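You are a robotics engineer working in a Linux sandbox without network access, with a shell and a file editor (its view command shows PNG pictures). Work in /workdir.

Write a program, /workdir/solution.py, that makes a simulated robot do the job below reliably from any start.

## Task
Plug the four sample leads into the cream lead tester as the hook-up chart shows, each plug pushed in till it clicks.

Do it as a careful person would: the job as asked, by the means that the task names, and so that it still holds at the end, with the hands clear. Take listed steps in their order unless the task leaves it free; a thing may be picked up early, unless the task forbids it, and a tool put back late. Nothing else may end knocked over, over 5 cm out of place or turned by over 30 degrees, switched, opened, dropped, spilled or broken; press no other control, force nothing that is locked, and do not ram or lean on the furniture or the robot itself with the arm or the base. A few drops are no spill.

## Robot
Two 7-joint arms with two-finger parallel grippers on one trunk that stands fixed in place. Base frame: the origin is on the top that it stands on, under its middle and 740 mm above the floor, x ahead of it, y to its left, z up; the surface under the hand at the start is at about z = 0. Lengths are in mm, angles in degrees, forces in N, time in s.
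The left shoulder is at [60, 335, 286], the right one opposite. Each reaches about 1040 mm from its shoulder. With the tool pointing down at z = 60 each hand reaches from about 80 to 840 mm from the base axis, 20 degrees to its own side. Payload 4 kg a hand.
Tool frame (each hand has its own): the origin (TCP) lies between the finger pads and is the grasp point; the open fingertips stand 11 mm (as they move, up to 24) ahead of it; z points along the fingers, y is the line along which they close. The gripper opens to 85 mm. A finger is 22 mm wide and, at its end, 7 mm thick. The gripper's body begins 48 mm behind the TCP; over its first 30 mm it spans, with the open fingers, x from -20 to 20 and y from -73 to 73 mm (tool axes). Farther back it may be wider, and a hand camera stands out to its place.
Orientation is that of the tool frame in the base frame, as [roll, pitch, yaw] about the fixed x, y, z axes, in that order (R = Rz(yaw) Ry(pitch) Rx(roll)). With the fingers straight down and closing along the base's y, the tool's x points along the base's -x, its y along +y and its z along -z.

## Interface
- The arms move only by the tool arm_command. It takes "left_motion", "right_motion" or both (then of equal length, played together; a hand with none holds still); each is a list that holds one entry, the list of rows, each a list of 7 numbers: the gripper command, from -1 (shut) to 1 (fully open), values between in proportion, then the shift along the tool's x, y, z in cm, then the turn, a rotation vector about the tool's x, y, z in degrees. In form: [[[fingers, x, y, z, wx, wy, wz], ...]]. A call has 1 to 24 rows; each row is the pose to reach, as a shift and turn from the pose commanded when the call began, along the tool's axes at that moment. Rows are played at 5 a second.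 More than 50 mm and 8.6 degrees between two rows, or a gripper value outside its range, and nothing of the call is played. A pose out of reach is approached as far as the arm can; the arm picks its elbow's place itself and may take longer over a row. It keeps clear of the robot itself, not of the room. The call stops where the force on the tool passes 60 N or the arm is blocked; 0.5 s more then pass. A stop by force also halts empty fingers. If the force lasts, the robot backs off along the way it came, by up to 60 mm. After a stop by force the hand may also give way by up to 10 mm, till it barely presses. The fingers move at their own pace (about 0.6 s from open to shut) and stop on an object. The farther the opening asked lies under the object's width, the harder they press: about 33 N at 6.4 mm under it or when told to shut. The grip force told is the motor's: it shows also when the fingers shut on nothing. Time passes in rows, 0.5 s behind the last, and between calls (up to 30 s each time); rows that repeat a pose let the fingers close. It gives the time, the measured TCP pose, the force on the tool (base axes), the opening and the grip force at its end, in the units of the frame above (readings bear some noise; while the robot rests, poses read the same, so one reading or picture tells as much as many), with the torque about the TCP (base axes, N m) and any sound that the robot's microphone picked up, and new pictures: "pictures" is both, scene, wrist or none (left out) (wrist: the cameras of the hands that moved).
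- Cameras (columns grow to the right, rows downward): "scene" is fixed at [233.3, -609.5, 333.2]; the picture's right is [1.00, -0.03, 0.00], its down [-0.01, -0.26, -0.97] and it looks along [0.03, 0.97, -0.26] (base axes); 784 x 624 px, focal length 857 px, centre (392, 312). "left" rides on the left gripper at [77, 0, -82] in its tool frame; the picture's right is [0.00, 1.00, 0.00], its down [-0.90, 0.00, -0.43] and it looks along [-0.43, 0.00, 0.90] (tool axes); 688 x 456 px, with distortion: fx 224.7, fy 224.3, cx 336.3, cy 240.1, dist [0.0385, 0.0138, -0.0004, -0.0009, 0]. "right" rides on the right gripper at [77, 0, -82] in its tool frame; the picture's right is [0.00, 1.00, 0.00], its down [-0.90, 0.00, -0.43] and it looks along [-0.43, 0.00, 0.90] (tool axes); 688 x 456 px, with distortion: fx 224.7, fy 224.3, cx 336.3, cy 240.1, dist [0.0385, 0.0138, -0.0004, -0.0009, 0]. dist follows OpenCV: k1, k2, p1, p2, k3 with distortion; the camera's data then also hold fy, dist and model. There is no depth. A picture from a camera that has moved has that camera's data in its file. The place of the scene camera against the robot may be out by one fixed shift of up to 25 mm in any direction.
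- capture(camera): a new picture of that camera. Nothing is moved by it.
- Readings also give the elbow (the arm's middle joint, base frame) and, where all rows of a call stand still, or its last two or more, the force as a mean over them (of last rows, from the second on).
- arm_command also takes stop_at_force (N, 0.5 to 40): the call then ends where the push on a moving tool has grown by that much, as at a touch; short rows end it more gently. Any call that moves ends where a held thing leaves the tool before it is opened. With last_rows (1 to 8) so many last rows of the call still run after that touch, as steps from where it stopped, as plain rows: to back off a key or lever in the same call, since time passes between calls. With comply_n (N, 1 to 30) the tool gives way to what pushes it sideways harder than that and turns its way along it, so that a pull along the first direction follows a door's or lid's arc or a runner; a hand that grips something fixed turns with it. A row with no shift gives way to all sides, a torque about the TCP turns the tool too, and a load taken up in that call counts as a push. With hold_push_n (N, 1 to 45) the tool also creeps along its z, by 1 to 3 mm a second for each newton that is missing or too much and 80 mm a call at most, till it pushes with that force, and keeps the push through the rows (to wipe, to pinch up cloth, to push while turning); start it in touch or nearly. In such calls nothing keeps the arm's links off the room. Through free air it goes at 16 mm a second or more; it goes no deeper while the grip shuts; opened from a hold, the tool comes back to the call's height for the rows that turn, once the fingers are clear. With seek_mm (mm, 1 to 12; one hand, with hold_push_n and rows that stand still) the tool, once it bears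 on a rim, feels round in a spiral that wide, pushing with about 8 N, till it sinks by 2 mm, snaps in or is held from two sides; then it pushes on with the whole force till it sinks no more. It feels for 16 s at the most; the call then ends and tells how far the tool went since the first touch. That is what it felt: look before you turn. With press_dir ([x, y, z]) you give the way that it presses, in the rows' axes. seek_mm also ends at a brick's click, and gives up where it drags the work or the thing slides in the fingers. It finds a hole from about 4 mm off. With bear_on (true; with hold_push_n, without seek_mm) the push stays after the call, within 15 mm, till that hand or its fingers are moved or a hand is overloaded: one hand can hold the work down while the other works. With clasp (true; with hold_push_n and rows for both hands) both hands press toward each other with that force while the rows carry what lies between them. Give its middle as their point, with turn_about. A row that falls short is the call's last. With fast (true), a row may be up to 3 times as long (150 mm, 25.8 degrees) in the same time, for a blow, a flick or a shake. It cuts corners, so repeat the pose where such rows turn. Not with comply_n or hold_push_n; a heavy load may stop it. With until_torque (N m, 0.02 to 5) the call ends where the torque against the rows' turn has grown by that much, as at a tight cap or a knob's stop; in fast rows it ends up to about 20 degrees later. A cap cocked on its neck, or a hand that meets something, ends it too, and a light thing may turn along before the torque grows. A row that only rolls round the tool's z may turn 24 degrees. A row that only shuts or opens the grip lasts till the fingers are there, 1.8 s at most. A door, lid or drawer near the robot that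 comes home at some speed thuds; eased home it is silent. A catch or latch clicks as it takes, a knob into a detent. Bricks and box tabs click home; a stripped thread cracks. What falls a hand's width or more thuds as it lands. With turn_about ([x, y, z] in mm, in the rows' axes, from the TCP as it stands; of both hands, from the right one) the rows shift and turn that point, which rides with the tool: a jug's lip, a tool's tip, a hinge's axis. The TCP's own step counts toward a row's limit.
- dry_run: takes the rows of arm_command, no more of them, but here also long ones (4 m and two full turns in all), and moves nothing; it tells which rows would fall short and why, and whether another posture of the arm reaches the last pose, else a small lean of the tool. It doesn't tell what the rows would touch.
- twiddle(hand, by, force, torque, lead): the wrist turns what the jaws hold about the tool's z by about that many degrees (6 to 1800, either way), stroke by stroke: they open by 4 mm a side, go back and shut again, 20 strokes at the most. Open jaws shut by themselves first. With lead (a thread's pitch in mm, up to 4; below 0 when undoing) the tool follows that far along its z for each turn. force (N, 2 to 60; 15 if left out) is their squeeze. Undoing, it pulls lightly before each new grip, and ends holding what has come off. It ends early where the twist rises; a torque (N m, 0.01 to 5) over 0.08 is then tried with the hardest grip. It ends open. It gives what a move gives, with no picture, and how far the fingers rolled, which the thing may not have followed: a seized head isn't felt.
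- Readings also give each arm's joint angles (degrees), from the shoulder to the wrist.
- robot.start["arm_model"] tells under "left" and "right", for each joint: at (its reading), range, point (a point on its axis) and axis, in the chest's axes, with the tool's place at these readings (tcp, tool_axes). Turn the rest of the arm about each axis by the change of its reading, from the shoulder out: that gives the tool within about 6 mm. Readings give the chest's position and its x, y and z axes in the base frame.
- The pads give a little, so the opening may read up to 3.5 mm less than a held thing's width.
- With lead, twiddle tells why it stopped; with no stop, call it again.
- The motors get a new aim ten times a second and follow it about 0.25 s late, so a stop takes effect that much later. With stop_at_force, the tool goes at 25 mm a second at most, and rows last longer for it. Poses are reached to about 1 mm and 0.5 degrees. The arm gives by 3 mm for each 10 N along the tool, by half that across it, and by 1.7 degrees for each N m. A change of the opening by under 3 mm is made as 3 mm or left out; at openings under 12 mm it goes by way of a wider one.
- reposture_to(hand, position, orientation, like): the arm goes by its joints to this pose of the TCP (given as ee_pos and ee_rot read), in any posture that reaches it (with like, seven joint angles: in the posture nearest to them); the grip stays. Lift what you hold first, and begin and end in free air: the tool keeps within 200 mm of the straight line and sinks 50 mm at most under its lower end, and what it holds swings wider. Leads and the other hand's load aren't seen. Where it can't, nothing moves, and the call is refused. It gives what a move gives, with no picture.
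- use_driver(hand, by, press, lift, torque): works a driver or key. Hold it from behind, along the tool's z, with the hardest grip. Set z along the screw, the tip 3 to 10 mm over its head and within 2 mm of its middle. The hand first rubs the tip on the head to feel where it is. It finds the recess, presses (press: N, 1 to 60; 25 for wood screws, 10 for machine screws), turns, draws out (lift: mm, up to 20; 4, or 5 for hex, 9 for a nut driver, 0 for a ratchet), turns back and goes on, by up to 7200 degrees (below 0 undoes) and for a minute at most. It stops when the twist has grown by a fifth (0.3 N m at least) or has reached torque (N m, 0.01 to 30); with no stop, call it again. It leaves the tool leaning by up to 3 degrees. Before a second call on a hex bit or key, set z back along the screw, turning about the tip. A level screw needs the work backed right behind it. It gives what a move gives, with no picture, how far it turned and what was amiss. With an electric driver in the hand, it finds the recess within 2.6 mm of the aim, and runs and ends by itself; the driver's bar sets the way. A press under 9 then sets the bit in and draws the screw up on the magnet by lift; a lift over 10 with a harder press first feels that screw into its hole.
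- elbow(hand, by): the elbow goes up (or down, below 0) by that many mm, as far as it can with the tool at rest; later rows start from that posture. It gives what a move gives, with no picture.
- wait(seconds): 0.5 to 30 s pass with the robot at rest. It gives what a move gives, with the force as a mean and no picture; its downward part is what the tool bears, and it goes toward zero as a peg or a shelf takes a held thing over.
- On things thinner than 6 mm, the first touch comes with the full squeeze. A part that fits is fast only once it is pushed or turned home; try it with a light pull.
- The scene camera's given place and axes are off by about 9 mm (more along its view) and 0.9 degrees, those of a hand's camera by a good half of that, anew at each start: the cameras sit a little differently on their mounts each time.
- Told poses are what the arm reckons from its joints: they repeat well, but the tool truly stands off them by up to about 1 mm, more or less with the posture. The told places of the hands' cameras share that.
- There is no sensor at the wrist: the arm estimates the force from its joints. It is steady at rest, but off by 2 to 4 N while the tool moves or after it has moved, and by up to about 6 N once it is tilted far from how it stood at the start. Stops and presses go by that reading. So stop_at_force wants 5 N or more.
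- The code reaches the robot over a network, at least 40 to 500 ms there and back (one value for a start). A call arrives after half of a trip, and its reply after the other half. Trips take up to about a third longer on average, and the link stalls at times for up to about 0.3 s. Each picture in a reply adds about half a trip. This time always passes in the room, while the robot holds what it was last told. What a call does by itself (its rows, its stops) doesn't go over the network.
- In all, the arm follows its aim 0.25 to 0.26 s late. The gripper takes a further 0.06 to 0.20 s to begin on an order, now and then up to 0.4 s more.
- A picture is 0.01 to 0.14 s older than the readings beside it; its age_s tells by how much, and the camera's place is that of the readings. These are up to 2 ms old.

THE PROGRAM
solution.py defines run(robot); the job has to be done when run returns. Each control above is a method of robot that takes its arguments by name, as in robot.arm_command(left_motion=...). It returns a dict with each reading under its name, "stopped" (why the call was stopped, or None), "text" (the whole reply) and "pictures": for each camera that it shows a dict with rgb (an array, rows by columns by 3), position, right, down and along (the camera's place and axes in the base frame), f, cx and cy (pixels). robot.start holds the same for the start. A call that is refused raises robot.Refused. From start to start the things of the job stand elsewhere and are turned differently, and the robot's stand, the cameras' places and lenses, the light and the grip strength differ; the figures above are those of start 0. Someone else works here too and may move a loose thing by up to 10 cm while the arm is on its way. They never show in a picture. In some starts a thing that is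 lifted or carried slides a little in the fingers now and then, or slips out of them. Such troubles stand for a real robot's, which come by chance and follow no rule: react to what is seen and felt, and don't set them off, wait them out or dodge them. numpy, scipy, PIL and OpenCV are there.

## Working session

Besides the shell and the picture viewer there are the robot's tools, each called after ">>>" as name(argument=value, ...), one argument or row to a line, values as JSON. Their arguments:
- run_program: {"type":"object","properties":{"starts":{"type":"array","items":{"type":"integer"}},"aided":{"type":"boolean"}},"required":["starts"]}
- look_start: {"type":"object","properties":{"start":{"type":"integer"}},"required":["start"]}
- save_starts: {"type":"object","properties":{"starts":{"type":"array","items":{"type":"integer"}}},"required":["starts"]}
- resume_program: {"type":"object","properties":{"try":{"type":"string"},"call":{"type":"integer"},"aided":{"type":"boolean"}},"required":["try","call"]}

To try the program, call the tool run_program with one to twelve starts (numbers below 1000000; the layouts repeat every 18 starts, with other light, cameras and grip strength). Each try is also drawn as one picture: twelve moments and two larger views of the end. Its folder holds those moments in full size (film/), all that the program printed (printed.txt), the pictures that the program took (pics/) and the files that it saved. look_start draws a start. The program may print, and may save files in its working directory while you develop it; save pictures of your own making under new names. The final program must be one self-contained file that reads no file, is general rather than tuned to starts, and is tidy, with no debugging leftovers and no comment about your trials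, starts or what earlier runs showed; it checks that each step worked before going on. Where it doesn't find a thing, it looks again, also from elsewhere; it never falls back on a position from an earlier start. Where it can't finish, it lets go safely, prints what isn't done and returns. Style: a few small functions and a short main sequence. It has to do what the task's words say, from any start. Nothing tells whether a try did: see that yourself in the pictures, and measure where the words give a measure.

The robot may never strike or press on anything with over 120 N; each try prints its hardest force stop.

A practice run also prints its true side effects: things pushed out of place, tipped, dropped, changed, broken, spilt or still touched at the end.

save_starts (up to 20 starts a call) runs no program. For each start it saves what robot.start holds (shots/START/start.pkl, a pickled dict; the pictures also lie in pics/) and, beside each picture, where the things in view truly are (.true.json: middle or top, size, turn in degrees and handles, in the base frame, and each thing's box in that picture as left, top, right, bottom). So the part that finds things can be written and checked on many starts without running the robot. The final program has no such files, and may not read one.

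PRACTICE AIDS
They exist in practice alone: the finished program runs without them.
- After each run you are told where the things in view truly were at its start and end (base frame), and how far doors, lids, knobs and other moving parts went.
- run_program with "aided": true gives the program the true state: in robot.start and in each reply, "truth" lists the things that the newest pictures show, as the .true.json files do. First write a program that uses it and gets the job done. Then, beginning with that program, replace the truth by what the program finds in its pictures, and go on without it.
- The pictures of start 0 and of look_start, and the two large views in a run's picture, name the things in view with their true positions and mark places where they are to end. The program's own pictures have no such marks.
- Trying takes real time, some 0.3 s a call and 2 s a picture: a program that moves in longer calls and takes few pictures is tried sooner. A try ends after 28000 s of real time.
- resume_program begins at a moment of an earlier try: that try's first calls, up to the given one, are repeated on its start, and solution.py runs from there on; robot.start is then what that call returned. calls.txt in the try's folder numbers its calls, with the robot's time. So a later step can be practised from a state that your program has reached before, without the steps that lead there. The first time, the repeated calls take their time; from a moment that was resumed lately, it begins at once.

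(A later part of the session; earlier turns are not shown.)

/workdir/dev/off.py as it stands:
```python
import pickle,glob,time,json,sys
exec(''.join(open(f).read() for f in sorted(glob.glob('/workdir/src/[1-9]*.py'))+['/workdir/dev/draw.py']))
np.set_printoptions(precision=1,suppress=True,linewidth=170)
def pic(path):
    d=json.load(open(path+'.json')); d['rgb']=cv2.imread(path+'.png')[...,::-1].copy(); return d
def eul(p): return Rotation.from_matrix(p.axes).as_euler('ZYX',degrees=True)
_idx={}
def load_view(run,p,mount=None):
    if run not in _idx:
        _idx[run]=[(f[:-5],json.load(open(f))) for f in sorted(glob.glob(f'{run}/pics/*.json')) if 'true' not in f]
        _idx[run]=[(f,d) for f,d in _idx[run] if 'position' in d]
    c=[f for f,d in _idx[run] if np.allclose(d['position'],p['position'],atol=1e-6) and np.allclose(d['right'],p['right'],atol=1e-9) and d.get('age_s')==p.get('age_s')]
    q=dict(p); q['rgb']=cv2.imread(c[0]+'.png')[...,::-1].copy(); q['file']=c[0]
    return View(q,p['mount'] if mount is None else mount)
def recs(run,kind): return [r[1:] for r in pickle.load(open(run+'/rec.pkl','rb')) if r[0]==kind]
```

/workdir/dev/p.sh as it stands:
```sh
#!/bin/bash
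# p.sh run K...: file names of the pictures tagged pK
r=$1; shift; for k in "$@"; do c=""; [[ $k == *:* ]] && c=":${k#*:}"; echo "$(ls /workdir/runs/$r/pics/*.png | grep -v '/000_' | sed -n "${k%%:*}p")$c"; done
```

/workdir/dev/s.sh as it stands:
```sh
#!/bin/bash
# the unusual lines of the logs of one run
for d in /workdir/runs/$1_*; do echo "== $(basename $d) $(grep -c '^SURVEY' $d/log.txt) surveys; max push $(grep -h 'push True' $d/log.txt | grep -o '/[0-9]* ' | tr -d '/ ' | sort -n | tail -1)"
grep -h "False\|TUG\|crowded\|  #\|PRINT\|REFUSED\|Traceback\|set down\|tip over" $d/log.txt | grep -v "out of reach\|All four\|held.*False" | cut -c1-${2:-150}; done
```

>>> run_program(
  starts=[28,29,30,31,32,33,34,35,36],
  aided=true,
)

```text
start 28: the program ran to its end; ended at 914 s after 341 calls; force stops 0; side effects: none; picture: runs/022_start28/film.png
truly, at the start (base frame, mm): red sample lead middle [251.0, 144.0, 3.0]; red lead plug middle [347.0, 135.0, 6.0], turned -108.0 degrees; red lead plug middle [333.0, 94.0, 6.0], turned -108.0 degrees; black sample lead middle [272.0, 48.0, 3.0]; black lead plug middle [361.0, 11.0, 6.0], turned -125.0 degrees; black lead plug middle [336.0, -24.0, 6.0], turned -125.0 degrees; yellow sample lead middle [221.0, -69.0, 3.0]; yellow lead plug middle [317.0, -76.0, 6.0], turned -107.0 degrees; yellow lead plug middle [304.0, -118.0, 6.0], turned -107.0 degrees; white sample lead middle [364.0, -276.0, 3.0]; white lead plug middle [460.0, -260.0, 6.0], turned -94.0 degrees; white lead plug middle [457.0, -304.0, 6.0], turned -94.0 degrees; cream lead tester middle [445.0, -66.0, 40.0], turned -91.0 degrees; green terminal block middle [383.0, -385.0, 20.0], turned -90.0 degrees; orange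 fuse carrier middle [335.0, -385.0, 20.0], turned -90.0 degrees; yellow lamp board middle [287.0, -385.0, 24.0], turned -90.0 degrees
truly, at the end (base frame, mm): red sample lead middle [326.0, -64.0, 37.0]; red lead plug middle [388.0, -170.0, 45.0], turned -92.0 degrees; red lead plug middle [392.0, 39.0, 45.0], turned -90.0 degrees; black sample lead middle [308.0, -59.0, 25.0]; black lead plug middle [391.0, -32.0, 45.0], turned -91.0 degrees; black lead plug middle [388.0, -133.0, 45.0], turned -94.0 degrees; yellow sample lead middle [307.0, -17.0, 31.0]; yellow lead plug middle [392.0, 75.0, 45.0], turned -89.0 degrees; yellow lead plug middle [389.0, -98.0, 45.0], turned -91.0 degrees; white sample lead middle [325.0, -100.0, 38.0]; white lead plug middle [388.0, -206.0, 45.0], turned -91.0 degrees; white lead plug middle [391.0, 4.0, 45.0], turned -91.0 degrees; blue relay board middle [335.0, -485.0, 22.0], turned -90.0 degrees; blue relay board middle [287.0, -485.0, 22.0], turned -90.0 degrees; orange terminal block middle [383.0, -485.0, 20.0], turned -90.0 degrees; green lamp board middle [335.0, -435.0, 24.0], turned -90.0 degrees
All four leads are plugged in.

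start 29: the program ran to its end; ended at 712 s after 302 calls; force stops 0; side effects: none; picture: runs/022_start29/film.png
truly, at the start (base frame, mm): red sample lead middle [185.0, 158.0, 3.0]; red lead plug middle [283.0, 179.0, 6.0], turned -85.0 degrees; red lead plug middle [275.0, 140.0, 6.0], turned -87.0 degrees; black sample lead middle [180.0, 87.0, 3.0]; black lead plug middle [276.0, 89.0, 6.0], turned -101.0 degrees; black lead plug middle [269.0, 50.0, 6.0], turned -100.0 degrees; yellow sample lead middle [146.0, -15.0, 3.0]; yellow lead plug middle [243.0, -21.0, 6.0], turned -107.0 degrees; yellow lead plug middle [230.0, -63.0, 6.0], turned -107.0 degrees; white sample lead middle [169.0, -195.0, 3.0]; white lead plug middle [259.0, -160.0, 6.0], turned -82.0 degrees; white lead plug middle [265.0, -204.0, 6.0], turned -82.0 degrees; hook-up chart middle [521.0, -40.0, 140.0], turned -86.0 degrees; cream lead tester middle [375.0, 13.0, 40.0], turned -91.0 degrees; brown wire reel middle [520.0, 354.0, 25.0], turned -90.0 degrees; green terminal block middle [283.0, -335.0, 20.0], turned -90.0 degrees
truly, at the end (base frame, mm): red sample lead middle [245.0, 15.0, 33.0]; red lead plug middle [321.0, 119.0, 45.0], turned -89.0 degrees; red lead plug middle [319.0, -91.0, 45.0], turned -91.0 degrees; black sample lead middle [238.0, 17.0, 25.0]; black lead plug middle [320.0, 47.0, 45.0], turned -91.0 degrees; black lead plug middle [319.0, -55.0, 45.0], turned -92.0 degrees; yellow sample lead middle [238.0, 63.0, 28.0]; yellow lead plug middle [321.0, 155.0, 45.0], turned -89.0 degrees; yellow lead plug middle [320.0, -19.0, 45.0], turned -91.0 degrees; white sample lead middle [255.0, -20.0, 36.0]; white lead plug middle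 [319.0, -127.0, 45.0], turned -91.0 degrees; white lead plug middle [320.0, 83.0, 45.0], turned -91.0 degrees; leaflet middle [469.0, -640.0, 133.0], turned -90.0 degrees; orange terminal block middle [283.0, -435.0, 20.0], turned -90.0 degrees; blue relay board middle [235.0, -435.0, 22.0], turned -90.0 degrees; red lamp board middle [283.0, -385.0, 24.0], turned -90.0 degrees
All four leads are plugged in.

start 30: the program ran to its end; ended at 1500 s after 527 calls; force stops 0; side effects: none; picture: runs/022_start30/film.png
truly, at the start (base frame, mm): red sample lead middle [323.0, 140.0, 3.0]; red lead plug middle [413.0, 175.0, 6.0], turned -82.0 degrees; red lead plug middle [420.0, 131.0, 6.0], turned -82.0 degrees; black sample lead middle [223.0, 31.0, 3.0]; black lead plug middle [319.0, 38.0, 6.0], turned -99.0 degrees; black lead plug middle [312.0, -5.0, 6.0], turned -99.0 degrees; yellow sample lead middle [218.0, -87.0, 3.0]; yellow lead plug middle [314.0, -96.0, 6.0], turned -108.0 degrees; yellow lead plug middle [301.0, -137.0, 6.0], turned -108.0 degrees; white sample lead middle [210.0, -243.0, 3.0]; white lead plug middle [306.0, -231.0, 6.0], turned -96.0 degrees; white lead plug middle [301.0, -275.0, 6.0], turned -96.0 degrees; green terminal block middle [333.0, -385.0, 20.0], turned -90.0 degrees; hook-up chart middle [588.0, 16.0, 140.0], turned -82.0 degrees; red lamp board middle [333.0, -435.0, 24.0], turned -90.0 degrees; cream lead tester middle [410.0, -59.0, 40.0], turned -90.0 degrees
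truly, at the end (base frame, mm): red sample lead middle [289.0, 3.0, 12.0]; red lead plug middle [355.0, 46.0, 45.0], turned -90.0 degrees; red lead plug middle [325.0, 86.0, 6.0], turned -11.0 degrees; black sample lead middle [270.0, -57.0, 26.0]; black lead plug middle [354.0, -26.0, 45.0], turned -91.0 degrees; black lead plug middle [354.0, -128.0, 45.0], turned -93.0 degrees; yellow sample lead middle [280.0, -19.0, 27.0]; yellow lead plug middle [355.0, 81.0, 45.0], turned -89.0 degrees; yellow lead plug middle [354.0, -92.0, 45.0], turned -90.0 degrees; white sample lead middle [278.0, -95.0, 33.0]; white lead plug middle [355.0, 9.0, 45.0], turned -90.0 degrees; white lead plug middle [353.0, -200.0, 45.0], turned -90.0 degrees; orange terminal block middle [333.0, -485.0, 20.0], turned -90.0 degrees; blue relay board middle [285.0, -485.0, 22.0], turned -90.0 degrees; red lamp board middle [333.0, -435.0, 24.0], turned -90.0 degrees; blue relay board middle [237.0, -485.0, 22.0], turned -90.0 degrees
there is no room to take the red plug
there is no room to take the red plug
the fingers shut to 0.0 mm, which is no hold on the plug
the fingers shut to 0.0 mm, which is no hold on the plug
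there is no room to take the red plug
there is no room to take the red plug
there is no room to take the red plug
there is no room to take the red plug
there is no room to take the red plug
there is no room to take the red plug
there is no room to take the red plug
there is no room to take the red plug
there is no room to take the red plug
there is no room to take the red plug
there is no room to take the red plug
there is no room to take the red plug
Not done: no plug is home in socket C.

start 31: the program ran to its end; ended at 716 s after 298 calls; force stops 0; side effects: none; picture: runs/022_start31/film.png
truly, at the start (base frame, mm): red sample lead middle [112.0, 207.0, 3.0]; red lead plug middle [204.0, 181.0, 6.0], turned -119.0 degrees; red lead plug middle [183.0, 142.0, 6.0], turned -119.0 degrees; black sample lead middle [125.0, 74.0, 3.0]; black lead plug middle [220.0, 89.0, 6.0], turned -94.0 degrees; black lead plug middle [217.0, 46.0, 6.0], turned -94.0 degrees; yellow sample lead middle [148.0, 3.0, 3.0]; yellow lead plug middle [245.0, 7.0, 6.0], turned -101.0 degrees; yellow lead plug middle [237.0, -36.0, 6.0], turned -101.0 degrees; white sample lead middle [85.0, -83.0, 3.0]; white lead plug middle [177.0, -53.0, 6.0], turned -85.0 degrees; white lead plug middle [181.0, -97.0, 6.0], turned -85.0 degrees; hook-up chart middle [504.0, 123.0, 140.0], turned -81.0 degrees; cream lead tester middle [343.0, 38.0, 40.0], turned -91.0 degrees; brown wire reel middle [520.0, 404.0, 25.0], turned -90.0 degrees; green terminal block middle [283.0, -285.0, 20.0], turned -90.0 degrees
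truly, at the end (base frame, mm): red sample lead middle [212.0, 39.0, 31.0]; red lead plug middle [289.0, 143.0, 45.0], turned -89.0 degrees; red lead plug middle [286.0, -66.0, 45.0], turned -92.0 degrees; black sample lead middle [198.0, 22.0, 23.0]; black lead plug middle [288.0, 72.0, 45.0], turned -91.0 degrees; black lead plug middle [287.0, -30.0, 45.0], turned -91.0 degrees; yellow sample lead middle [205.0, 93.0, 29.0]; yellow lead plug middle [290.0, 179.0, 45.0], turned -90.0 degrees; yellow lead plug middle [286.0, 6.0, 45.0], turned -93.0 degrees; white sample lead middle [211.0, 4.0, 34.0]; white lead plug middle [289.0, 108.0, 45.0], turned -91.0 degrees; white lead plug middle [286.0, -102.0, 45.0], turned -91.0 degrees; leaflet middle [469.0, -590.0, 133.0], turned -90.0 degrees; orange terminal block middle [283.0, -385.0, 20.0], turned -90.0 degrees; green controller board middle [210.0, -590.0, 16.0], turned -90.0 degrees; green wire reel middle [520.0, 560.0, 25.0], turned -90.0 degrees
All four leads are plugged in.

start 32: the program ran to its end; ended at 1750 s after 601 calls; force stops 0; side effects: none; picture: runs/022_start32/film.png
truly, at the start (base frame, mm): red sample lead middle [279.0, 119.0, 3.0]; red lead plug middle [366.0, 161.0, 6.0], turned -77.0 degrees; red lead plug middle [375.0, 118.0, 6.0], turned -77.0 degrees; black sample lead middle [164.0, -29.0, 4.0]; black lead plug middle [256.0, 5.0, 6.0], turned -83.0 degrees; black lead plug middle [259.0, -41.0, 8.0], turned -82.0 degrees; yellow sample lead middle [221.0, -67.0, 3.0]; yellow lead plug middle [317.0, -71.0, 6.0], turned -106.0 degrees; yellow lead plug middle [306.0, -113.0, 6.0], turned -107.0 degrees; white sample lead middle [167.0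, -194.0, 3.0]; white lead plug middle [260.0, -169.0, 6.0], turned -88.0 degrees; white lead plug middle [261.0, -213.0, 6.0], turned -88.0 degrees; green terminal block middle [333.0, -385.0, 20.0], turned -90.0 degrees; hook-up chart middle [571.0, -95.0, 140.0], turned -91.0 degrees; red lamp board middle [333.0, -435.0, 24.0], turned -90.0 degrees; cream lead tester middle [410.0, -78.0, 40.0], turned -87.0 degrees
truly, at the end (base frame, mm): red sample lead middle [295.0, -84.0, 43.0]; red lead plug middle [360.0, -186.0, 45.0], turned -88.0 degrees; red lead plug middle [349.0, 24.0, 45.0], turned -86.0 degrees; black sample lead middle [278.0, -137.0, 27.0]; black lead plug middle [353.0, -49.0, 45.0], turned -85.0 degrees; black lead plug middle [357.0, -150.0, 45.0], turned -87.0 degrees; yellow sample lead middle [270.0, -31.0, 25.0]; yellow lead plug middle [348.0, 59.0, 45.0], turned -86.0 degrees; yellow lead plug middle [356.0, -114.0, 45.0], turned -88.0 degrees; white sample lead middle [282.0, -122.0, 30.0]; white lead plug middle [350.0, -12.0, 46.0], turned -87.0 degrees; white lead plug middle [362.0, -222.0, 45.0], turned -88.0 degrees; orange terminal block middle [333.0, -485.0, 20.0], turned -90.0 degrees; blue relay board middle [285.0, -485.0, 22.0], turned -90.0 degrees; red lamp board middle [333.0, -435.0, 24.0], turned -90.0 degrees; leaflet middle [519.0, -690.0, 133.0], turned -90.0 degrees
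the left hand did not get to its place (out of reach)
the white plug is not where it was seen
the white plug is not where it was seen
the white plug is not where it was seen
the yellow plug is not where it was seen
the yellow plug is not where it was seen
the yellow plug did not click into socket A
there is no room to take the white plug
All four leads are plugged in.

start 33: the program ran to its end; ended at 1246 s after 463 calls; force stops 1, the hardest at 60 N; side effects: none; picture: runs/022_start33/film.png
truly, at the start (base frame, mm): red sample lead middle [97.0, 114.0, 3.0]; red lead plug middle [189.0, 83.0, 6.0], turned -121.0 degrees; red lead plug middle [166.0, 46.0, 6.0], turned -121.0 degrees; black sample lead middle [137.0, -2.0, 3.0]; black lead plug middle [226.0, 36.0, 6.0], turned -80.0 degrees; black lead plug middle [234.0, -7.0, 6.0], turned -80.0 degrees; yellow sample lead middle [150.0, -102.0, 3.0]; yellow lead plug middle [247.0, -97.0, 6.0], turned -100.0 degrees; yellow lead plug middle [239.0, -140.0, 6.0], turned -100.0 degrees; white sample lead middle [256.0, -224.0, 3.0]; white lead plug middle [346.0, -260.0, 6.0], turned -125.0 degrees; white lead plug middle [320.0, -296.0, 6.0], turned -125.0 degrees; hook-up chart middle [521.0, 35.0, 140.0], turned -82.0 degrees; cream lead tester middle [352.0, -55.0, 40.0], turned -94.0 degrees; green terminal block middle [283.0, -385.0, 20.0], turned -90.0 degrees; red lamp board middle [283.0, -435.0, 24.0], turned -90.0 degrees
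truly, at the end (base frame, mm): red sample lead middle [221.0, -46.0, 33.0]; red lead plug middle [305.0, 53.0, 45.0], turned -93.0 degrees; red lead plug middle [289.0, -156.0, 45.0], turned -96.0 degrees; black sample lead middle [209.0, -52.0, 24.0]; black lead plug middle [299.0, -18.0, 44.0], turned -94.0 degrees; black lead plug middle [292.0, -120.0, 45.0], turned -96.0 degrees; yellow sample lead middle [221.0, -8.0, 30.0]; yellow lead plug middle [308.0, 89.0, 45.0], turned -93.0 degrees; yellow lead plug middle [295.0, -84.0, 44.0], turned -94.0 degrees; white sample lead middle [219.0, -83.0, 33.0]; white lead plug middle [302.0, 17.0, 45.0], turned -94.0 degrees; white lead plug middle [286.0, -191.0, 45.0], turned -96.0 degrees; leaflet middle [469.0, -690.0, 133.0], turned -90.0 degrees; orange terminal block middle [283.0, -485.0, 20.0], turned -90.0 degrees; blue relay board middle [235.0, -485.0, 22.0], turned -90.0 degrees; red lamp board middle [283.0, -435.0, 24.0], turned -90.0 degrees
there is no room to take the white plug
there is no room to take the white plug
socket 3 does not show in front of the plug
the right hand did not get to its place (row 3 (right hand): touch)
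All four leads are plugged in.

start 34: the program ran to its end; ended at 799 s after 308 calls; force stops 0; side effects: none; picture: runs/022_start34/film.png
truly, at the start (base frame, mm): red sample lead middle [205.0, 203.0, 3.0]; red lead plug middle [302.0, 206.0, 6.0], turned -101.0 degrees; red lead plug middle [293.0, 163.0, 6.0], turned -101.0 degrees; black sample lead middle [187.0, 22.0, 3.0]; black lead plug middle [280.0, 48.0, 6.0], turned -86.0 degrees; black lead plug middle [283.0, 5.0, 6.0], turned -87.0 degrees; yellow sample lead middle [191.0, -46.0, 3.0]; yellow lead plug middle [288.0, -57.0, 6.0], turned -110.0 degrees; yellow lead plug middle [273.0, -98.0, 6.0], turned -111.0 degrees; white sample lead middle [219.0, -199.0, 3.0]; white lead plug middle [306.0, -157.0, 6.0], turned -77.0 degrees; white lead plug middle [315.0, -200.0, 6.0], turned -77.0 degrees; hook-up chart middle [560.0, -21.0, 140.0], turned -98.0 degrees; cream lead tester middle [405.0, 14.0, 40.0], turned -88.0 degrees; green terminal block middle [333.0, -335.0, 20.0], turned -90.0 degrees; orange fuse carrier middle [285.0, -335.0, 20.0], turned -90.0 degrees
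truly, at the end (base frame, mm): red sample lead middle [286.0, 11.0, 41.0]; red lead plug middle [352.0, -92.0, 45.0], turned -91.0 degrees; red lead plug middle [347.0, 117.0, 45.0], turned -86.0 degrees; black sample lead middle [262.0, -2.0, 23.0]; black lead plug middle [349.0, 45.0, 45.0], turned -88.0 degrees; black lead plug middle [352.0, -56.0, 45.0], turned -89.0 degrees; yellow sample lead middle [265.0, 62.0, 26.0]; yellow lead plug middle [345.0, 153.0, 45.0], turned -86.0 degrees; yellow lead plug middle [351.0, -20.0, 45.0], turned -89.0 degrees; white sample lead middle [275.0, -25.0, 34.0]; white lead plug middle [348.0, 81.0, 45.0], turned -88.0 degrees; white lead plug middle [354.0, -129.0, 45.0], turned -88.0 degrees; leaflet middle [519.0, -640.0, 133.0], turned -90.0 degrees; orange terminal block middle [333.0, -435.0, 20.0], turned -90.0 degrees; blue relay board middle [285.0, -435.0, 22.0], turned -90.0 degrees; blue relay board middle [237.0, -435.0, 22.0], turned -90.0 degrees
All four leads are plugged in.

start 35: the program ran to its end; ended at 857 s after 337 calls; force stops 0; side effects: none; picture: runs/022_start35/film.png
truly, at the start (base frame, mm): red sample lead middle [222.0, 202.0, 3.0]; red lead plug middle [314.0, 172.0, 6.0], turned -121.0 degrees; red lead plug middle [291.0, 135.0, 6.0], turned -121.0 degrees; black sample lead middle [262.0, 72.0, 3.0]; black lead plug middle [358.0, 78.0, 6.0], turned -99.0 degrees; black lead plug middle [351.0, 35.0, 6.0], turned -99.0 degrees; yellow sample lead middle [220.0, -93.0, 3.0]; yellow lead plug middle [302.0, -40.0, 6.0], turned -71.0 degrees; yellow lead plug middle [317.0, -82.0, 6.0], turned -71.0 degrees; white sample lead middle [362.0, -258.0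, 3.0]; white lead plug middle [449.0, -216.0, 6.0], turned -77.0 degrees; white lead plug middle [459.0, -259.0, 6.0], turned -77.0 degrees; cream lead tester middle [460.0, -13.0, 40.0], turned -93.0 degrees; hook-up chart middle [630.0, -84.0, 140.0], turned -98.0 degrees; green terminal block middle [383.0, -335.0, 20.0], turned -90.0 degrees; orange fuse carrier middle [335.0, -335.0, 20.0], turned -90.0 degrees
truly, at the end (base frame, mm): red sample lead middle [340.0, -7.0, 36.0]; red lead plug middle [398.0, -114.0, 45.0], turned -96.0 degrees; red lead plug middle [410.0, 94.0, 45.0], turned -90.0 degrees; black sample lead middle [321.0, -5.0, 25.0]; black lead plug middle [406.0, 23.0, 45.0], turned -93.0 degrees; black lead plug middle [401.0, -79.0, 45.0], turned -95.0 degrees; yellow sample lead middle [324.0, 39.0, 31.0]; yellow lead plug middle [412.0, 130.0, 45.0], turned -91.0 degrees; yellow lead plug middle [403.0, -43.0, 45.0], turned -93.0 degrees; white sample lead middle [339.0, -43.0, 37.0]; white lead plug middle [397.0, -151.0, 45.0], turned -94.0 degrees; white lead plug middle [408.0, 59.0, 44.0], turned -93.0 degrees; blue relay board middle [335.0, -435.0, 22.0], turned -90.0 degrees; blue relay board middle [287.0, -435.0, 22.0], turned -90.0 degrees; orange terminal block middle [383.0, -435.0, 20.0], turned -90.0 degrees; green controller board middle [310.0, -640.0, 16.0], turned -90.0 degrees
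All four leads are plugged in.

start 36: the program ran to its end; ended at 887 s after 344 calls; force stops 0; side effects: none; picture: runs/022_start36/film.png
truly, at the start (base frame, mm): red sample lead middle [225.0, 301.0, 3.0]; red lead plug middle [321.0, 291.0, 6.0], turned -109.0 degrees; red lead plug middle [306.0, 249.0, 6.0], turned -109.0 degrees; black sample lead middle [200.0, 163.0, 3.0]; black lead plug middle [296.0, 170.0, 6.0], turned -99.0 degrees; black lead plug middle [289.0, 126.0, 6.0], turned -99.0 degrees; yellow sample lead middle [164.0, 55.0, 3.0]; yellow lead plug middle [259.0, 75.0, 6.0], turned -91.0 degrees; yellow lead plug middle [258.0, 31.0, 6.0], turned -91.0 degrees; white sample lead middle [137.0, -46.0, 3.0]; white lead plug middle [226.0, -9.0, 6.0], turned -81.0 degrees; white lead plug middle [233.0, -53.0, 6.0], turned -81.0 degrees; brown wire reel middle [570.0, 454.0, 25.0], turned -90.0 degrees; hook-up chart middle [564.0, 179.0, 140.0], turned -83.0 degrees; orange wire reel middle [582.0, 532.0, 25.0], turned -90.0 degrees; cream lead tester middle [413.0, 48.0, 40.0], turned -88.0 degrees
truly, at the end (base frame, mm): red sample lead middle [291.0, 42.0, 41.0]; red lead plug middle [362.0, -59.0, 45.0], turned -88.0 degrees; red lead plug middle [353.0, 150.0, 45.0], turned -86.0 degrees; black sample lead middle [270.0, 21.0, 24.0]; black lead plug middle [356.0, 78.0, 45.0], turned -87.0 degrees; black lead plug middle [360.0, -23.0, 45.0], turned -88.0 degrees; yellow sample lead middle [274.0, 98.0, 24.0]; yellow lead plug middle [352.0, 186.0, 45.0], turned -87.0 degrees; yellow lead plug middle [359.0, 13.0, 45.0], turned -89.0 degrees; white sample lead middle [283.0, 7.0, 33.0];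 white lead plug middle [355.0, 114.0, 45.0], turned -87.0 degrees; white lead plug middle [363.0, -95.0, 45.0], turned -89.0 degrees; leaflet middle [519.0, -540.0, 133.0], turned -90.0 degrees; green controller board middle [260.0, -540.0, 16.0], turned -90.0 degrees; orange terminal block middle [333.0, -335.0, 20.0], turned -90.0 degrees; blue relay board middle [285.0, -335.0, 22.0], turned -90.0 degrees
socket 2 does not show in front of the plug
All four leads are plugged in.
```

```bash
cd /workdir && dev/s.sh 022 170
```

```text
== 022_start28 10 surveys; max push 20
      # 203 arm_ ['row 8 (left hand): touch']
      # 205 arm_ ['row 4 (left hand): touch']
      # 207 arm_ ['row 3 (left hand): touch']
  grasp 6 r TUG  cost 146 [-79.9   2.2  19.1] [20.4  0.   0. ] 20.0 entry [-12.  -0.]
  set down 263 [-117.5 -187.7] ()
      # 300 arm_ ['row 12 (left hand): touch']
== 022_start29 9 surveys; max push 21
== 022_start30 23 surveys; max push 19
PRINT 178 there is no room to take the red plug
PRINT 190 there is no room to take the red plug
  grasp 7 l TUG  cost 128 [-55.8   0.6  19.1] [36.9  0.   0. ] 20.0 entry [-0. 36.]
PRINT 250 the fingers shut to 0.0 mm, which is no hold on the plug
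  grasp 8 l TUG  cost 131 [-55.9   1.7  19.1] [36.1  0.   0. ] 20.0 entry [-12.  36.]
PRINT 271 the fingers shut to 0.0 mm, which is no hold on the plug
PRINT 361 there is no room to take the red plug
PRINT 374 there is no room to take the red plug
PRINT 389 there is no room to take the red plug
PRINT 404 there is no room to take the red plug
PRINT 419 there is no room to take the red plug
PRINT 434 there is no room to take the red plug
PRINT 449 there is no room to take the red plug
PRINT 464 there is no room to take the red plug
PRINT 477 there is no room to take the red plug
PRINT 492 there is no room to take the red plug
PRINT 507 there is no room to take the red plug
PRINT 522 there is no room to take the red plug
PRINT 527 Not done: no plug is home in socket C.
== 022_start31 9 surveys; max push 20
== 022_start32 21 surveys; max push 25
  grasp 2 l TUG  cost 102 [-40.    0.6  19.1] [4.6 0.  0. ] 20.0 entry [  0. -12.]
  set down 107 [-105.4  -21.3] ()
PRINT 180 the white plug is not where it was seen
PRINT 197 the white plug is not where it was seen
PRINT 214 the white plug is not where it was seen
PRINT 231 the yellow plug is not where it was seen
PRINT 248 the yellow plug is not where it was seen
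  grasp 5 r TUG crowded cost 122 [-32.    0.6  19.1] [12.  0.  0.] 20.0 entry [0. 0.]
      # 273 arm_ ['row 6 (right hand): touch']
      # 275 arm_ ['row 6 (right hand): touch']
  set down 277 [-99.3 -96.9] ()
  push False 305 -1.3/5 -0.2/8 1.2/14 1.9/18 | yz [-0.3  0.4] F [1.1 3.1] helper [-9.1, -7.9, 45.2]
  push False 311 1.7/6 1.8/11 1.8/16 | yz [-0.2 -1.5] F [-2.3 -3.4] helper [-9.8, -7.9, 44.8]
  push False 317 1.2/6 1.3/11 1.6/16 | yz [-0.2  2.8] F [0.  3.3] helper [-8.6, -9.1, 46.5]
  push False 323 1.2/7 1.3/12 1.4/18 | yz [-0.1 -3.2] F [-2.1 -4.3] helper [-8.9, -8.3, 44.6]
  push False 329 1.0/6 1.2/11 1.3/17 | yz [-1.7  0.4] F [-3.1 -0.7] helper [-9.6, -8.6, 44.8]
  push False 335 1.0/6 1.1/10 1.2/15 | yz [1.7 0.4] F [3.9 2.4] helper [-7.9, -9.9, 46.3]
  push False 341 0.7/5 0.7/12 0.8/19 | yz [-0.  -4.4] F [-0.6 -5.2] helper [-7.4, -9.0, 45.0]
  push False 347 0.4/6 0.8/12 1.1/17 | yz [-0.   5.2] F [2.9 8.6] helper [-9.0, -9.5, 45.2]
      # 356 arm_ ['row 10 (left hand): touch']
      # 358 arm_ ['row 8 (left hand): touch']
  set down 360 [-120.  -70.] ()
PRINT 360 the yellow plug did not click into socket A
  grasp 9 l TUG  cost 140 [-71.9  -1.7  19.1] [-11.5   0.    0. ] 20.0 entry [0. 0.]
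  set down 450 [-135.7  187. ] ()
PRINT 527 there is no room to take the white plug
  grasp 13 l TUG  cost 108 [-47.7   0.5  19.1] [12.4  0.   0. ] 20.0 entry [-24.  24.]
      # 547 arm_ ['row 9 (left hand): touch']
      # 550 arm_ ['row 10 (left hand): touch']
      # 552 arm_ ['row 9 (left hand): touch']
      # 554 arm_ ['row 9 (left hand): touch']
      # 555 arm_ ['row 9 (left hand): touch']
      # 556 arm_ ['row 7 (left hand): touch']
  set down 558 [-133.3  -51.8] ()
== 022_start33 16 surveys; max push 23
PRINT 251 there is no room to take the white plug
PRINT 265 there is no room to take the white plug
  grasp 9 l TUG  cost 128 [-55.9  -1.7  19.1] [-16.7   0.    0. ] 20.0 entry [-12.  12.]
  set down 322 [-106. -133.] ()
  grasp 10 l TUG  cost 120 [-63.9  -2.8  19.1] [-18.2   0.    0. ] 20.0 entry [-12.  -0.]
  set down 344 [-155.4 -129.1] ()
  set down 377 [-160.  100.] ()
PRINT 377 socket 3 does not show in front of the plug
      # 396 arm_ ['row 3 (right hand): touch']
PRINT 396 the right hand did not get to its place (row 3 (right hand): touch)
  grasp 13 l TUG  cost 107 [-38.8  -4.8  19.1] [31.7  0.   0. ] 20.0 entry [0. 0.]
  set down 420 [-193.2   22.4] ()
== 022_start34 9 surveys; max push 19
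== 022_start35 10 surveys; max push 21
  grasp 6 r TUG  cost 116 [-40.    0.6  19.1] [40.7  0.   0. ] 20.0 entry [0. 0.]
  set down 261 [-103.9 -179.9] ()
== 022_start36 10 surveys; max push 19
  set down 266 [-148.3  110. ] ()
PRINT 266 socket 2 does not show in front of the plug
```

```bash
cd /workdir && cut -c1-230 runs/022_start30/log.txt | grep -v "^calib\|^chart" | head -80; cat dev/t8.py dev/m.py
```

```text
SURVEY 23 p19 93s [364.7 -58.9] -0.1   r(56,190,8) w(-63,-216,-7) r(49,234,9) b(-52,54,-10) w(-58,-172,-7) y(-49,-36,-17) b(-45,97,-9) y(-63,-78,-18)
 move yellow [-49.4 -35.7] -> 1
  inspect p20 yellow 0.98 z6.0 [-18.2   0.   -0. ] TRUE yel [-0.8 -0.  -0. ] yaw -18 tilt 90 [0.0, 12.0]
  grasp 0 l SQ  cost 0 [-5.   0.  19.7] [-18.2  -0.   -0. ] 27 entry [0. 0.]
  in hand p23 [  5.4   0.  -19.8] 14.8 aim [ 0.5 -0.9] ERR [-0.7  0.7 -0.2] tilt 90 [39.0, 51.0]
  push True 54 1.3/1 3.8/6 5.5/11 9.6/12 | yz [0.2 0. ] F [-0.7  3.3] helper [-8.0, -8.2, 48.0]
SURVEY 61 p27 194s [365.6 -60. ] -0.2 1  r(56,191,7) y(-80,-27,-59) w(-63,-215,-7) w(-58,-172,-7) r(49,235,8) b(-52,54,-9) b(-45,97,-10)
 move yellow [-80.3 -27. ] -> A
  inspect p28 yellow 0.98 z6.0 [-57.9   0.    0. ] TRUE yel [ 0.1 -0.7 -0. ] yaw -58 tilt 90 [0.0, 12.0]
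  grasp 1 r SQ  cost 0 [-5.   0.  19.7] [-57.9  -0.    0. ] 27 entry [0. 0.]
  in hand p31 [  4.9  -0.  -19.8] 14.8 aim [-0.7  1.2] ERR [ 0.9 -0.4  0.2] tilt 90 [39.0, 51.0]
  push True 92 -0.0/2 1.4/7 2.8/13 3.6/18 8.1/19 | yz [-0.7 -0.1] F [ 1.4 -0.4] helper [-6.4, 8.0, 46.8]
SURVEY 99 p35 292s [364.9 -59. ] -0.1 1A  r(55,191,8) w(-63,-216,-6) w(-58,-172,-7) b(-52,54,-10) b(-45,97,-9) r(49,235,9)
 move black [-51.6  53.8] -> B
  inspect p36 black 0.98 z6.0 [-8.9 -0.   0. ] TRUE bla [ 0.1 -0.1 -0. ] yaw -9 tilt 90 [0.0, 12.0]
  grasp 2 r SQ  cost 0 [-5.   0.  19.7] [-8.9  0.   0. ] 27 entry [0. 0.]
  in hand p39 [  5.2   0.  -19.6] 14.8 aim [ 0.3 -0. ] ERR [ 0.8 -0.3 -0.6] tilt 90 [39.0, 51.0]
  push True 127 0.6/2 2.2/7 4.0/12 8.1/12 | yz [-0.4  0.1] F [ 0.6 -0.3] helper [-7.5, 7.6, 43.3]
SURVEY 134 p43 389s [364.8 -58.9] -0.1 1AB  r(55,191,8) w(-63,-216,-7) w(-58,-172,-7) r(49,234,9) b(-20,98,16|81)
 move black [-19.7  97.7] -> 4
  inspect p44 black 0.88 z6.0 [16.2 -0.   0. ] TRUE bla [ 0.2 -0.8 -0. ] yaw 16 tilt 90 [0.0, 12.0]
  grasp 3 r SQ  cost 34 [-12.7  -0.   21.9] [16.2 30.   0. ] 27 entry [-24.  -0.]
  in hand p47 [ -1.   -0.  -26.6] 15.2 aim [1.  0.3] ERR [-0.2  0.  -0.4] tilt 90 [31.0, 44.0]
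  push True 161 0.6/3 3.2/8 5.1/11 7.9/14 | yz [-1.   0.9] F [-1.2  0.8] helper [-6.0, 6.9, 48.8]
SURVEY 168 p51 479s [364.9 -59.1] -0.1 14AB  r(55,191,8) w(-63,-216,-7) r(49,235,9) w(-58,-172,-7)
 move red [ 55.3 190.9] -> 2
  inspect p52 red 0.95 z6.0 [ 8.1 -0.  -0. ] TRUE red [-0.3  0.1 -0. ] yaw 8 tilt 90 [0.0, 12.0]
PRINT 178 there is no room to take the red plug
SURVEY 183 p58 524s [364.8 -59. ] -0.1 14AB  r(55,191,8) w(-63,-216,-7) w(-58,-172,-7) r(49,234,8)
 move red [ 55.3 190.7] -> 2
  inspect p59 red 0.91 z6.0 [ 8.6 -0.  -0. ] TRUE red [ 0.8 -0.6 -0. ] yaw 8 tilt 90 [0.0, 12.0]
PRINT 190 there is no room to take the red plug
SURVEY 195 p65 561s [365.6 -60. ] -0.1 14AB  r(56,191,8) w(-58,-172,-8) w(-63,-215,-7) r(49,235,8)
 move red [ 49.2 234.7] -> 2
  inspect p66 red 0.99 z6.0 [ 8.9 -0.   0. ] TRUE red [-0.  -0.2 -0. ] yaw 8 tilt 90 [0.0, 12.0]
  grasp 6 r SQ  cost 0 [-5.  -0.  19.7] [8.9 0.  0. ] 27 entry [0. 0.]
  in hand p69 [  5.1  -0.  -20. ] 14.8 aim [-0.6  1.1] ERR [-0.2  0.3 -0.2] tilt 90 [39.0, 51.0]
  push True 227 0.3/1 2.3/6 3.5/11 4.3/17 8.9/16 | yz [-0.7 -0. ] F [-2.   1.1] helper [-5.5, 6.4, 50.3]
SURVEY 234 p71 656s [364.8 -59.1] -0.1 124AB  w(-63,-216,-7) r(-57,168,72) w(-58,-172,-7)
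 move red [-56.6 167.7] -> C
  inspect p72 red 0.98 z6.0 [72.9  0.   0. ] TRUE red [-0.6  1.3 -0. ] yaw 73 tilt 90 [0.0, 12.0]
  grasp 7 l TUG  cost 128 [-55.8   0.6  19.1] [36.9  0.   0. ] 20.0 entry [-0. 36.]
PRINT 250 the fingers shut to 0.0 mm, which is no hold on the plug
SURVEY 255 p76 710s [364.7 -58.9] -0.1 124AB  w(-63,-216,-7) w(-58,-172,-7) r(-46,154,73)
 move red [-46.4 154. ] -> C
  inspect p77 red 0.96 z6.0 [72.1  0.  -0. ] TRUE red [-0.8  0.8 -0. ] yaw 72 tilt 90 [0.0, 12.0]
  grasp 8 l TUG  cost 131 [-55.9   1.7  19.1] [36.1  0.   0. ] 20.0 entry [-12.  36.]
PRINT 271 the fingers shut to 0.0 mm, which is no hold on the plug
SURVEY 276 p83 778s [364.9 -59.1] -0.1 124AB  w(-63,-216,-7) w(-58,-172,-7) r(-40,146,80|83)
 move white [ -58. -172.] -> 3
  inspect p84 white 0.99 z6.0 [-6.2  0.   0. ] TRUE whi [ 0.2  0.5 -0. ] yaw -6 tilt 90 [0.0, 12.0]
  grasp 9 l SQ  cost 0 [-5.  -0.  19.7] [-6.2 -0.   0. ] 27 entry [0. 0.]
  in hand p87 [  4.9  -0.  -19.3] 14.8 aim [ 0.5 -0.9] ERR [-0.2 -0.1  0.2] tilt 90 [40.0, 52.0]
  push True 308 0.5/2 2.4/7 3.9/12 4.9/17 8.7/18 | yz [ 0.4 -0.2] F [ 0.1 -1.4] helper [-6.4, -9.5, 47.2]
SURVEY 315 p91 886s [365.8 -60. ] -0.2 1234AB  w(-100,-91,-66) r(-40,146,80|83)
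 move white [-100.3  -91.1] -> D
  inspect p92 white 0.98 z6.0 [-64.6  -0.    0. ] TRUE whi [-0.  -0.7 -0. ] yaw -65 tilt 90 [0.0, 12.0]
  grasp 10 r SQ  cost 0 [-5.   0.  19.7] [-64.6   0.    0. ] 27 entry [0. 0.]
  in hand p95 [  4.9   0.  -19.8] 14.8 aim [-0.5  1.1] ERR [1.2 0.1 0.5] tilt 90 [40.0, 52.0]
  push True 344 0.9/3 2.7/7 6.9/9 | yz [-0.4  0.2] F [-0.5  3. ] helper [-6.0, 11.0, 42.7]
SURVEY 351 p99 988s [364.9 -59.1] -0.1 1234ABD  r(-40,146,79|82)
 move red [-40.2 145.8] -> C
  inspect p100 red 0.87 z6.0 [79.3  0.  -0. ] TRUE red [-0.5  0.8 -0. ] yaw 79 tilt 90 [0.0, 12.0]
PRINT 361 there is no room to take the red plug
SURVEY 366 p104 1022s [364.9 -59. ] -0.1 1234ABD  r(-41,147,74|79)
 move red [-41.1 146.6] -> C
  inspect p105 red 0.88 z6.0 [78.5  0.  -0. ] TRUE red [-0.4  0.6 -0. ] yaw 79 tilt 90 [0.0, 12.0]
PRINT 374 there is no room to take the red plug
SURVEY 379 p111 1069s [364.8 -59.1] -0.1 1234ABD  r(-40,146,80|82)
 move red [-39.9 146. ] -> C
  inspect p112 red 0.87 z6.0 [79.1  0.  -0. ] TRUE red [-0.4  0.8 -0. ] yaw 79 tilt 90 [0.0, 12.0]
PRINT 389 there is no room to take the red plug
SURVEY 394 p118 1114s [364.9 -59.1] -0.1 1234ABD  r(-40,146,80|84)
 move red [-40.1 145.9] -> C
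  inspect p119 red 0.87 z6.0 [79.3  0.  -0. ] TRUE red [-0.4  0.9 -0. ] yaw 79 tilt 90 [0.0, 12.0]
PRINT 404 there is no room to take the red plug
SURVEY 409 p125 1160s [365. -59.] -0.1 1234ABD  r(-40,146,79|83)
 move red [-40.1 145.7] -> C
  inspect p126 red 0.88 z6.0 [79.1  0.  -0. ] TRUE red [-0.5  0.9 -0. ] yaw 79 tilt 90 [0.0, 12.0]
PRINT 419 there is no room to take the red plug
exec(open('/workdir/dev/off.py').read())
from types import SimpleNamespace as NS
ims=[]
for run in sys.argv[1:]:
  run,_,sel=run.partition(':')
  for i,(vs,pp,col,S) in enumerate(recs(run,'grasp')):
    if sel and str(i) not in sel.split(','): continue
    V=[load_view(run,p) for p in vs]; plug=Plug(Pose(*pp),col,1)
    if not isinstance(S,dict):
        T=Pose(*S); S=dict(tester=S,seated={},tried=[],others=[(( q.pose.at,q.pose.axes),q.colour) for q in distinct(loose_plugs(V[-1],T,{})) if np.linalg.norm(q.pose.at-plug.pose.at)>10])
    job=NS(tester=Pose(*S['tester']),seated=S['seated'],tried=[],others=[Plug(Pose(*p),c,1) for p,c in S['others']])
    t0=time.time(); C=NS(frame=flat_pose(*plug.pose.at[:2],plug.pose.yaw)); LH=clutter(V,plug,lead_course(V,plug),job.others)
    try: g=plan_grasp(job,V,plug)
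    except Trouble as e: print(e); g=None
    st=np.arange(80,-80.1,-.5); im=V[-1].sample(V[-1].rgb,grid(C.frame.at+6*UP,C.frame.axes[:,1],C.frame.axes[:,0],st,st))[...,::-1].astype(np.uint8).copy()
    m=np.zeros_like(im)
    px=lambda P:np.int32(160-2*C.frame.into(P)[...,1::-1])
    for ch,P in zip((1,2),LH):
        for x,y in px(P): m[max(y-2,0):max(y+2,0),max(x-2,0):max(x+2,0),ch]=220
    for q in lead_course(V,plug): cv2.circle(im,tuple(map(int,px(q.at))),2,(0,255,0),-1)
    if g:
      for p,op,c in ((g.way[0],g.opening,(255,255,0)),(g.place,NARROW,(255,0,255))):
        for s in(-1,1):
            P=px(upright(p).out([[x,s*y,-TIP] for x,y in((-11,op/2),(11,op/2),(11,op/2+7),(-11,op/2+7))]))
            for t in(im,m): cv2.polylines(t,[P],True,c,1)
      print(i,col,'SQ' if g.square else 'TUG',g.crowded,round(g.cost),g.place[3:],round(time.time()-t0,1),end='; ')
    cv2.putText(im,f'{run[-8:]} {i}',(3,14),0,0.5,(0,0,255),1)
    ims.append(np.vstack([im,m]))
n=min(5,len(ims))
while len(ims)%n: ims.append(ims[0]*0)
cv2.imwrite('v/a.png',np.vstack([np.hstack(ims[r:r+n]) for r in range(0,len(ims),n)]))
import sys,cv2,numpy as np
out,cols,sc=sys.argv[1],int(sys.argv[2]),float(sys.argv[3])
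ims=[]
for f in sys.argv[4:]:
    crop=None
    if ':' in f: f,c=f.split(':'); crop=list(map(int,c.split(',')))
    im=cv2.imread(f)
    if crop: im=im[crop[1]:crop[3],crop[0]:crop[2]]
    im=cv2.resize(im,None,fx=sc,fy=sc,interpolation=cv2.INTER_CUBIC if sc>1 else cv2.INTER_AREA)
    cv2.putText(im,f.split('/')[-1][:-4],(3,14),0,0.5,(0,0,255),1); ims.append(im)
h=max(i.shape[0] for i in ims);w=max(i.shape[1] for i in ims)
ims=[cv2.copyMakeBorder(i,0,h-i.shape[0],0,w-i.shape[1],0) for i in ims]
while len(ims)%cols: ims.append(np.zeros_like(ims[0]))
cv2.imwrite(out,np.vstack([np.hstack(ims[r:r+cols]) for r in range(0,len(ims),cols)]))
```

View /workdir/runs/022_start30/film.png

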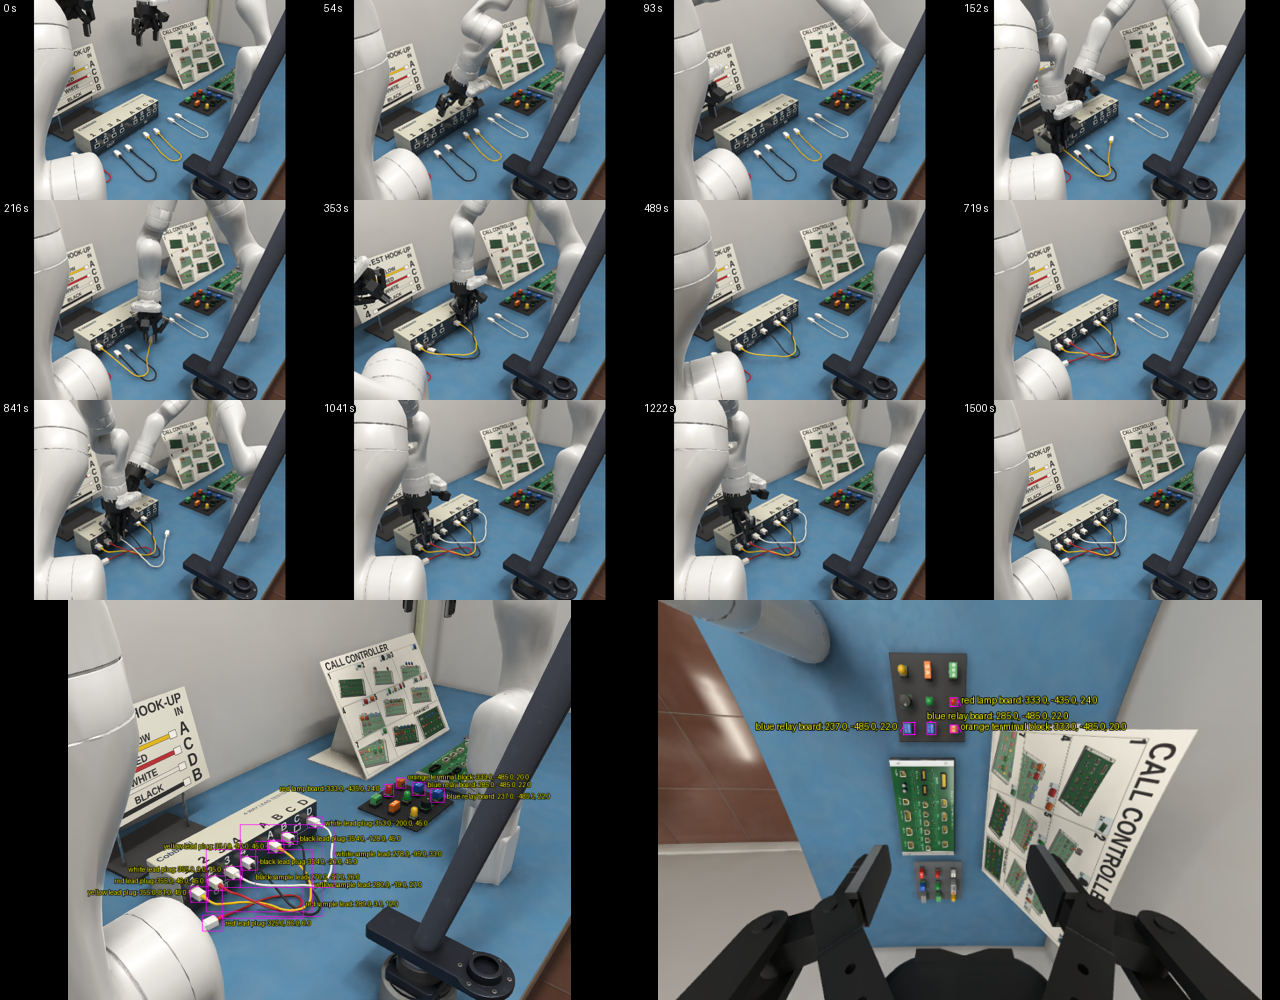

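```bash
cd /workdir && python3 dev/t8.py 022_start30:4,6,7,8,11; python3 dev/m.py v/b.png 2 1.0 $(dev/p.sh 022_start30 54 74 79 102)
```

```text
Traceback (most recent call last):
  File "/workdir/dev/t8.py", line 6, in <module>
    for i,(vs,pp,col,S) in enumerate(recs(run,'grasp')):
                                     ~~~~^^^^^^^^^^^^^
  File "<string>", line 15, in recs
FileNotFoundError: [Errno 2] No such file or directory: '022_start30/rec.pkl'
```

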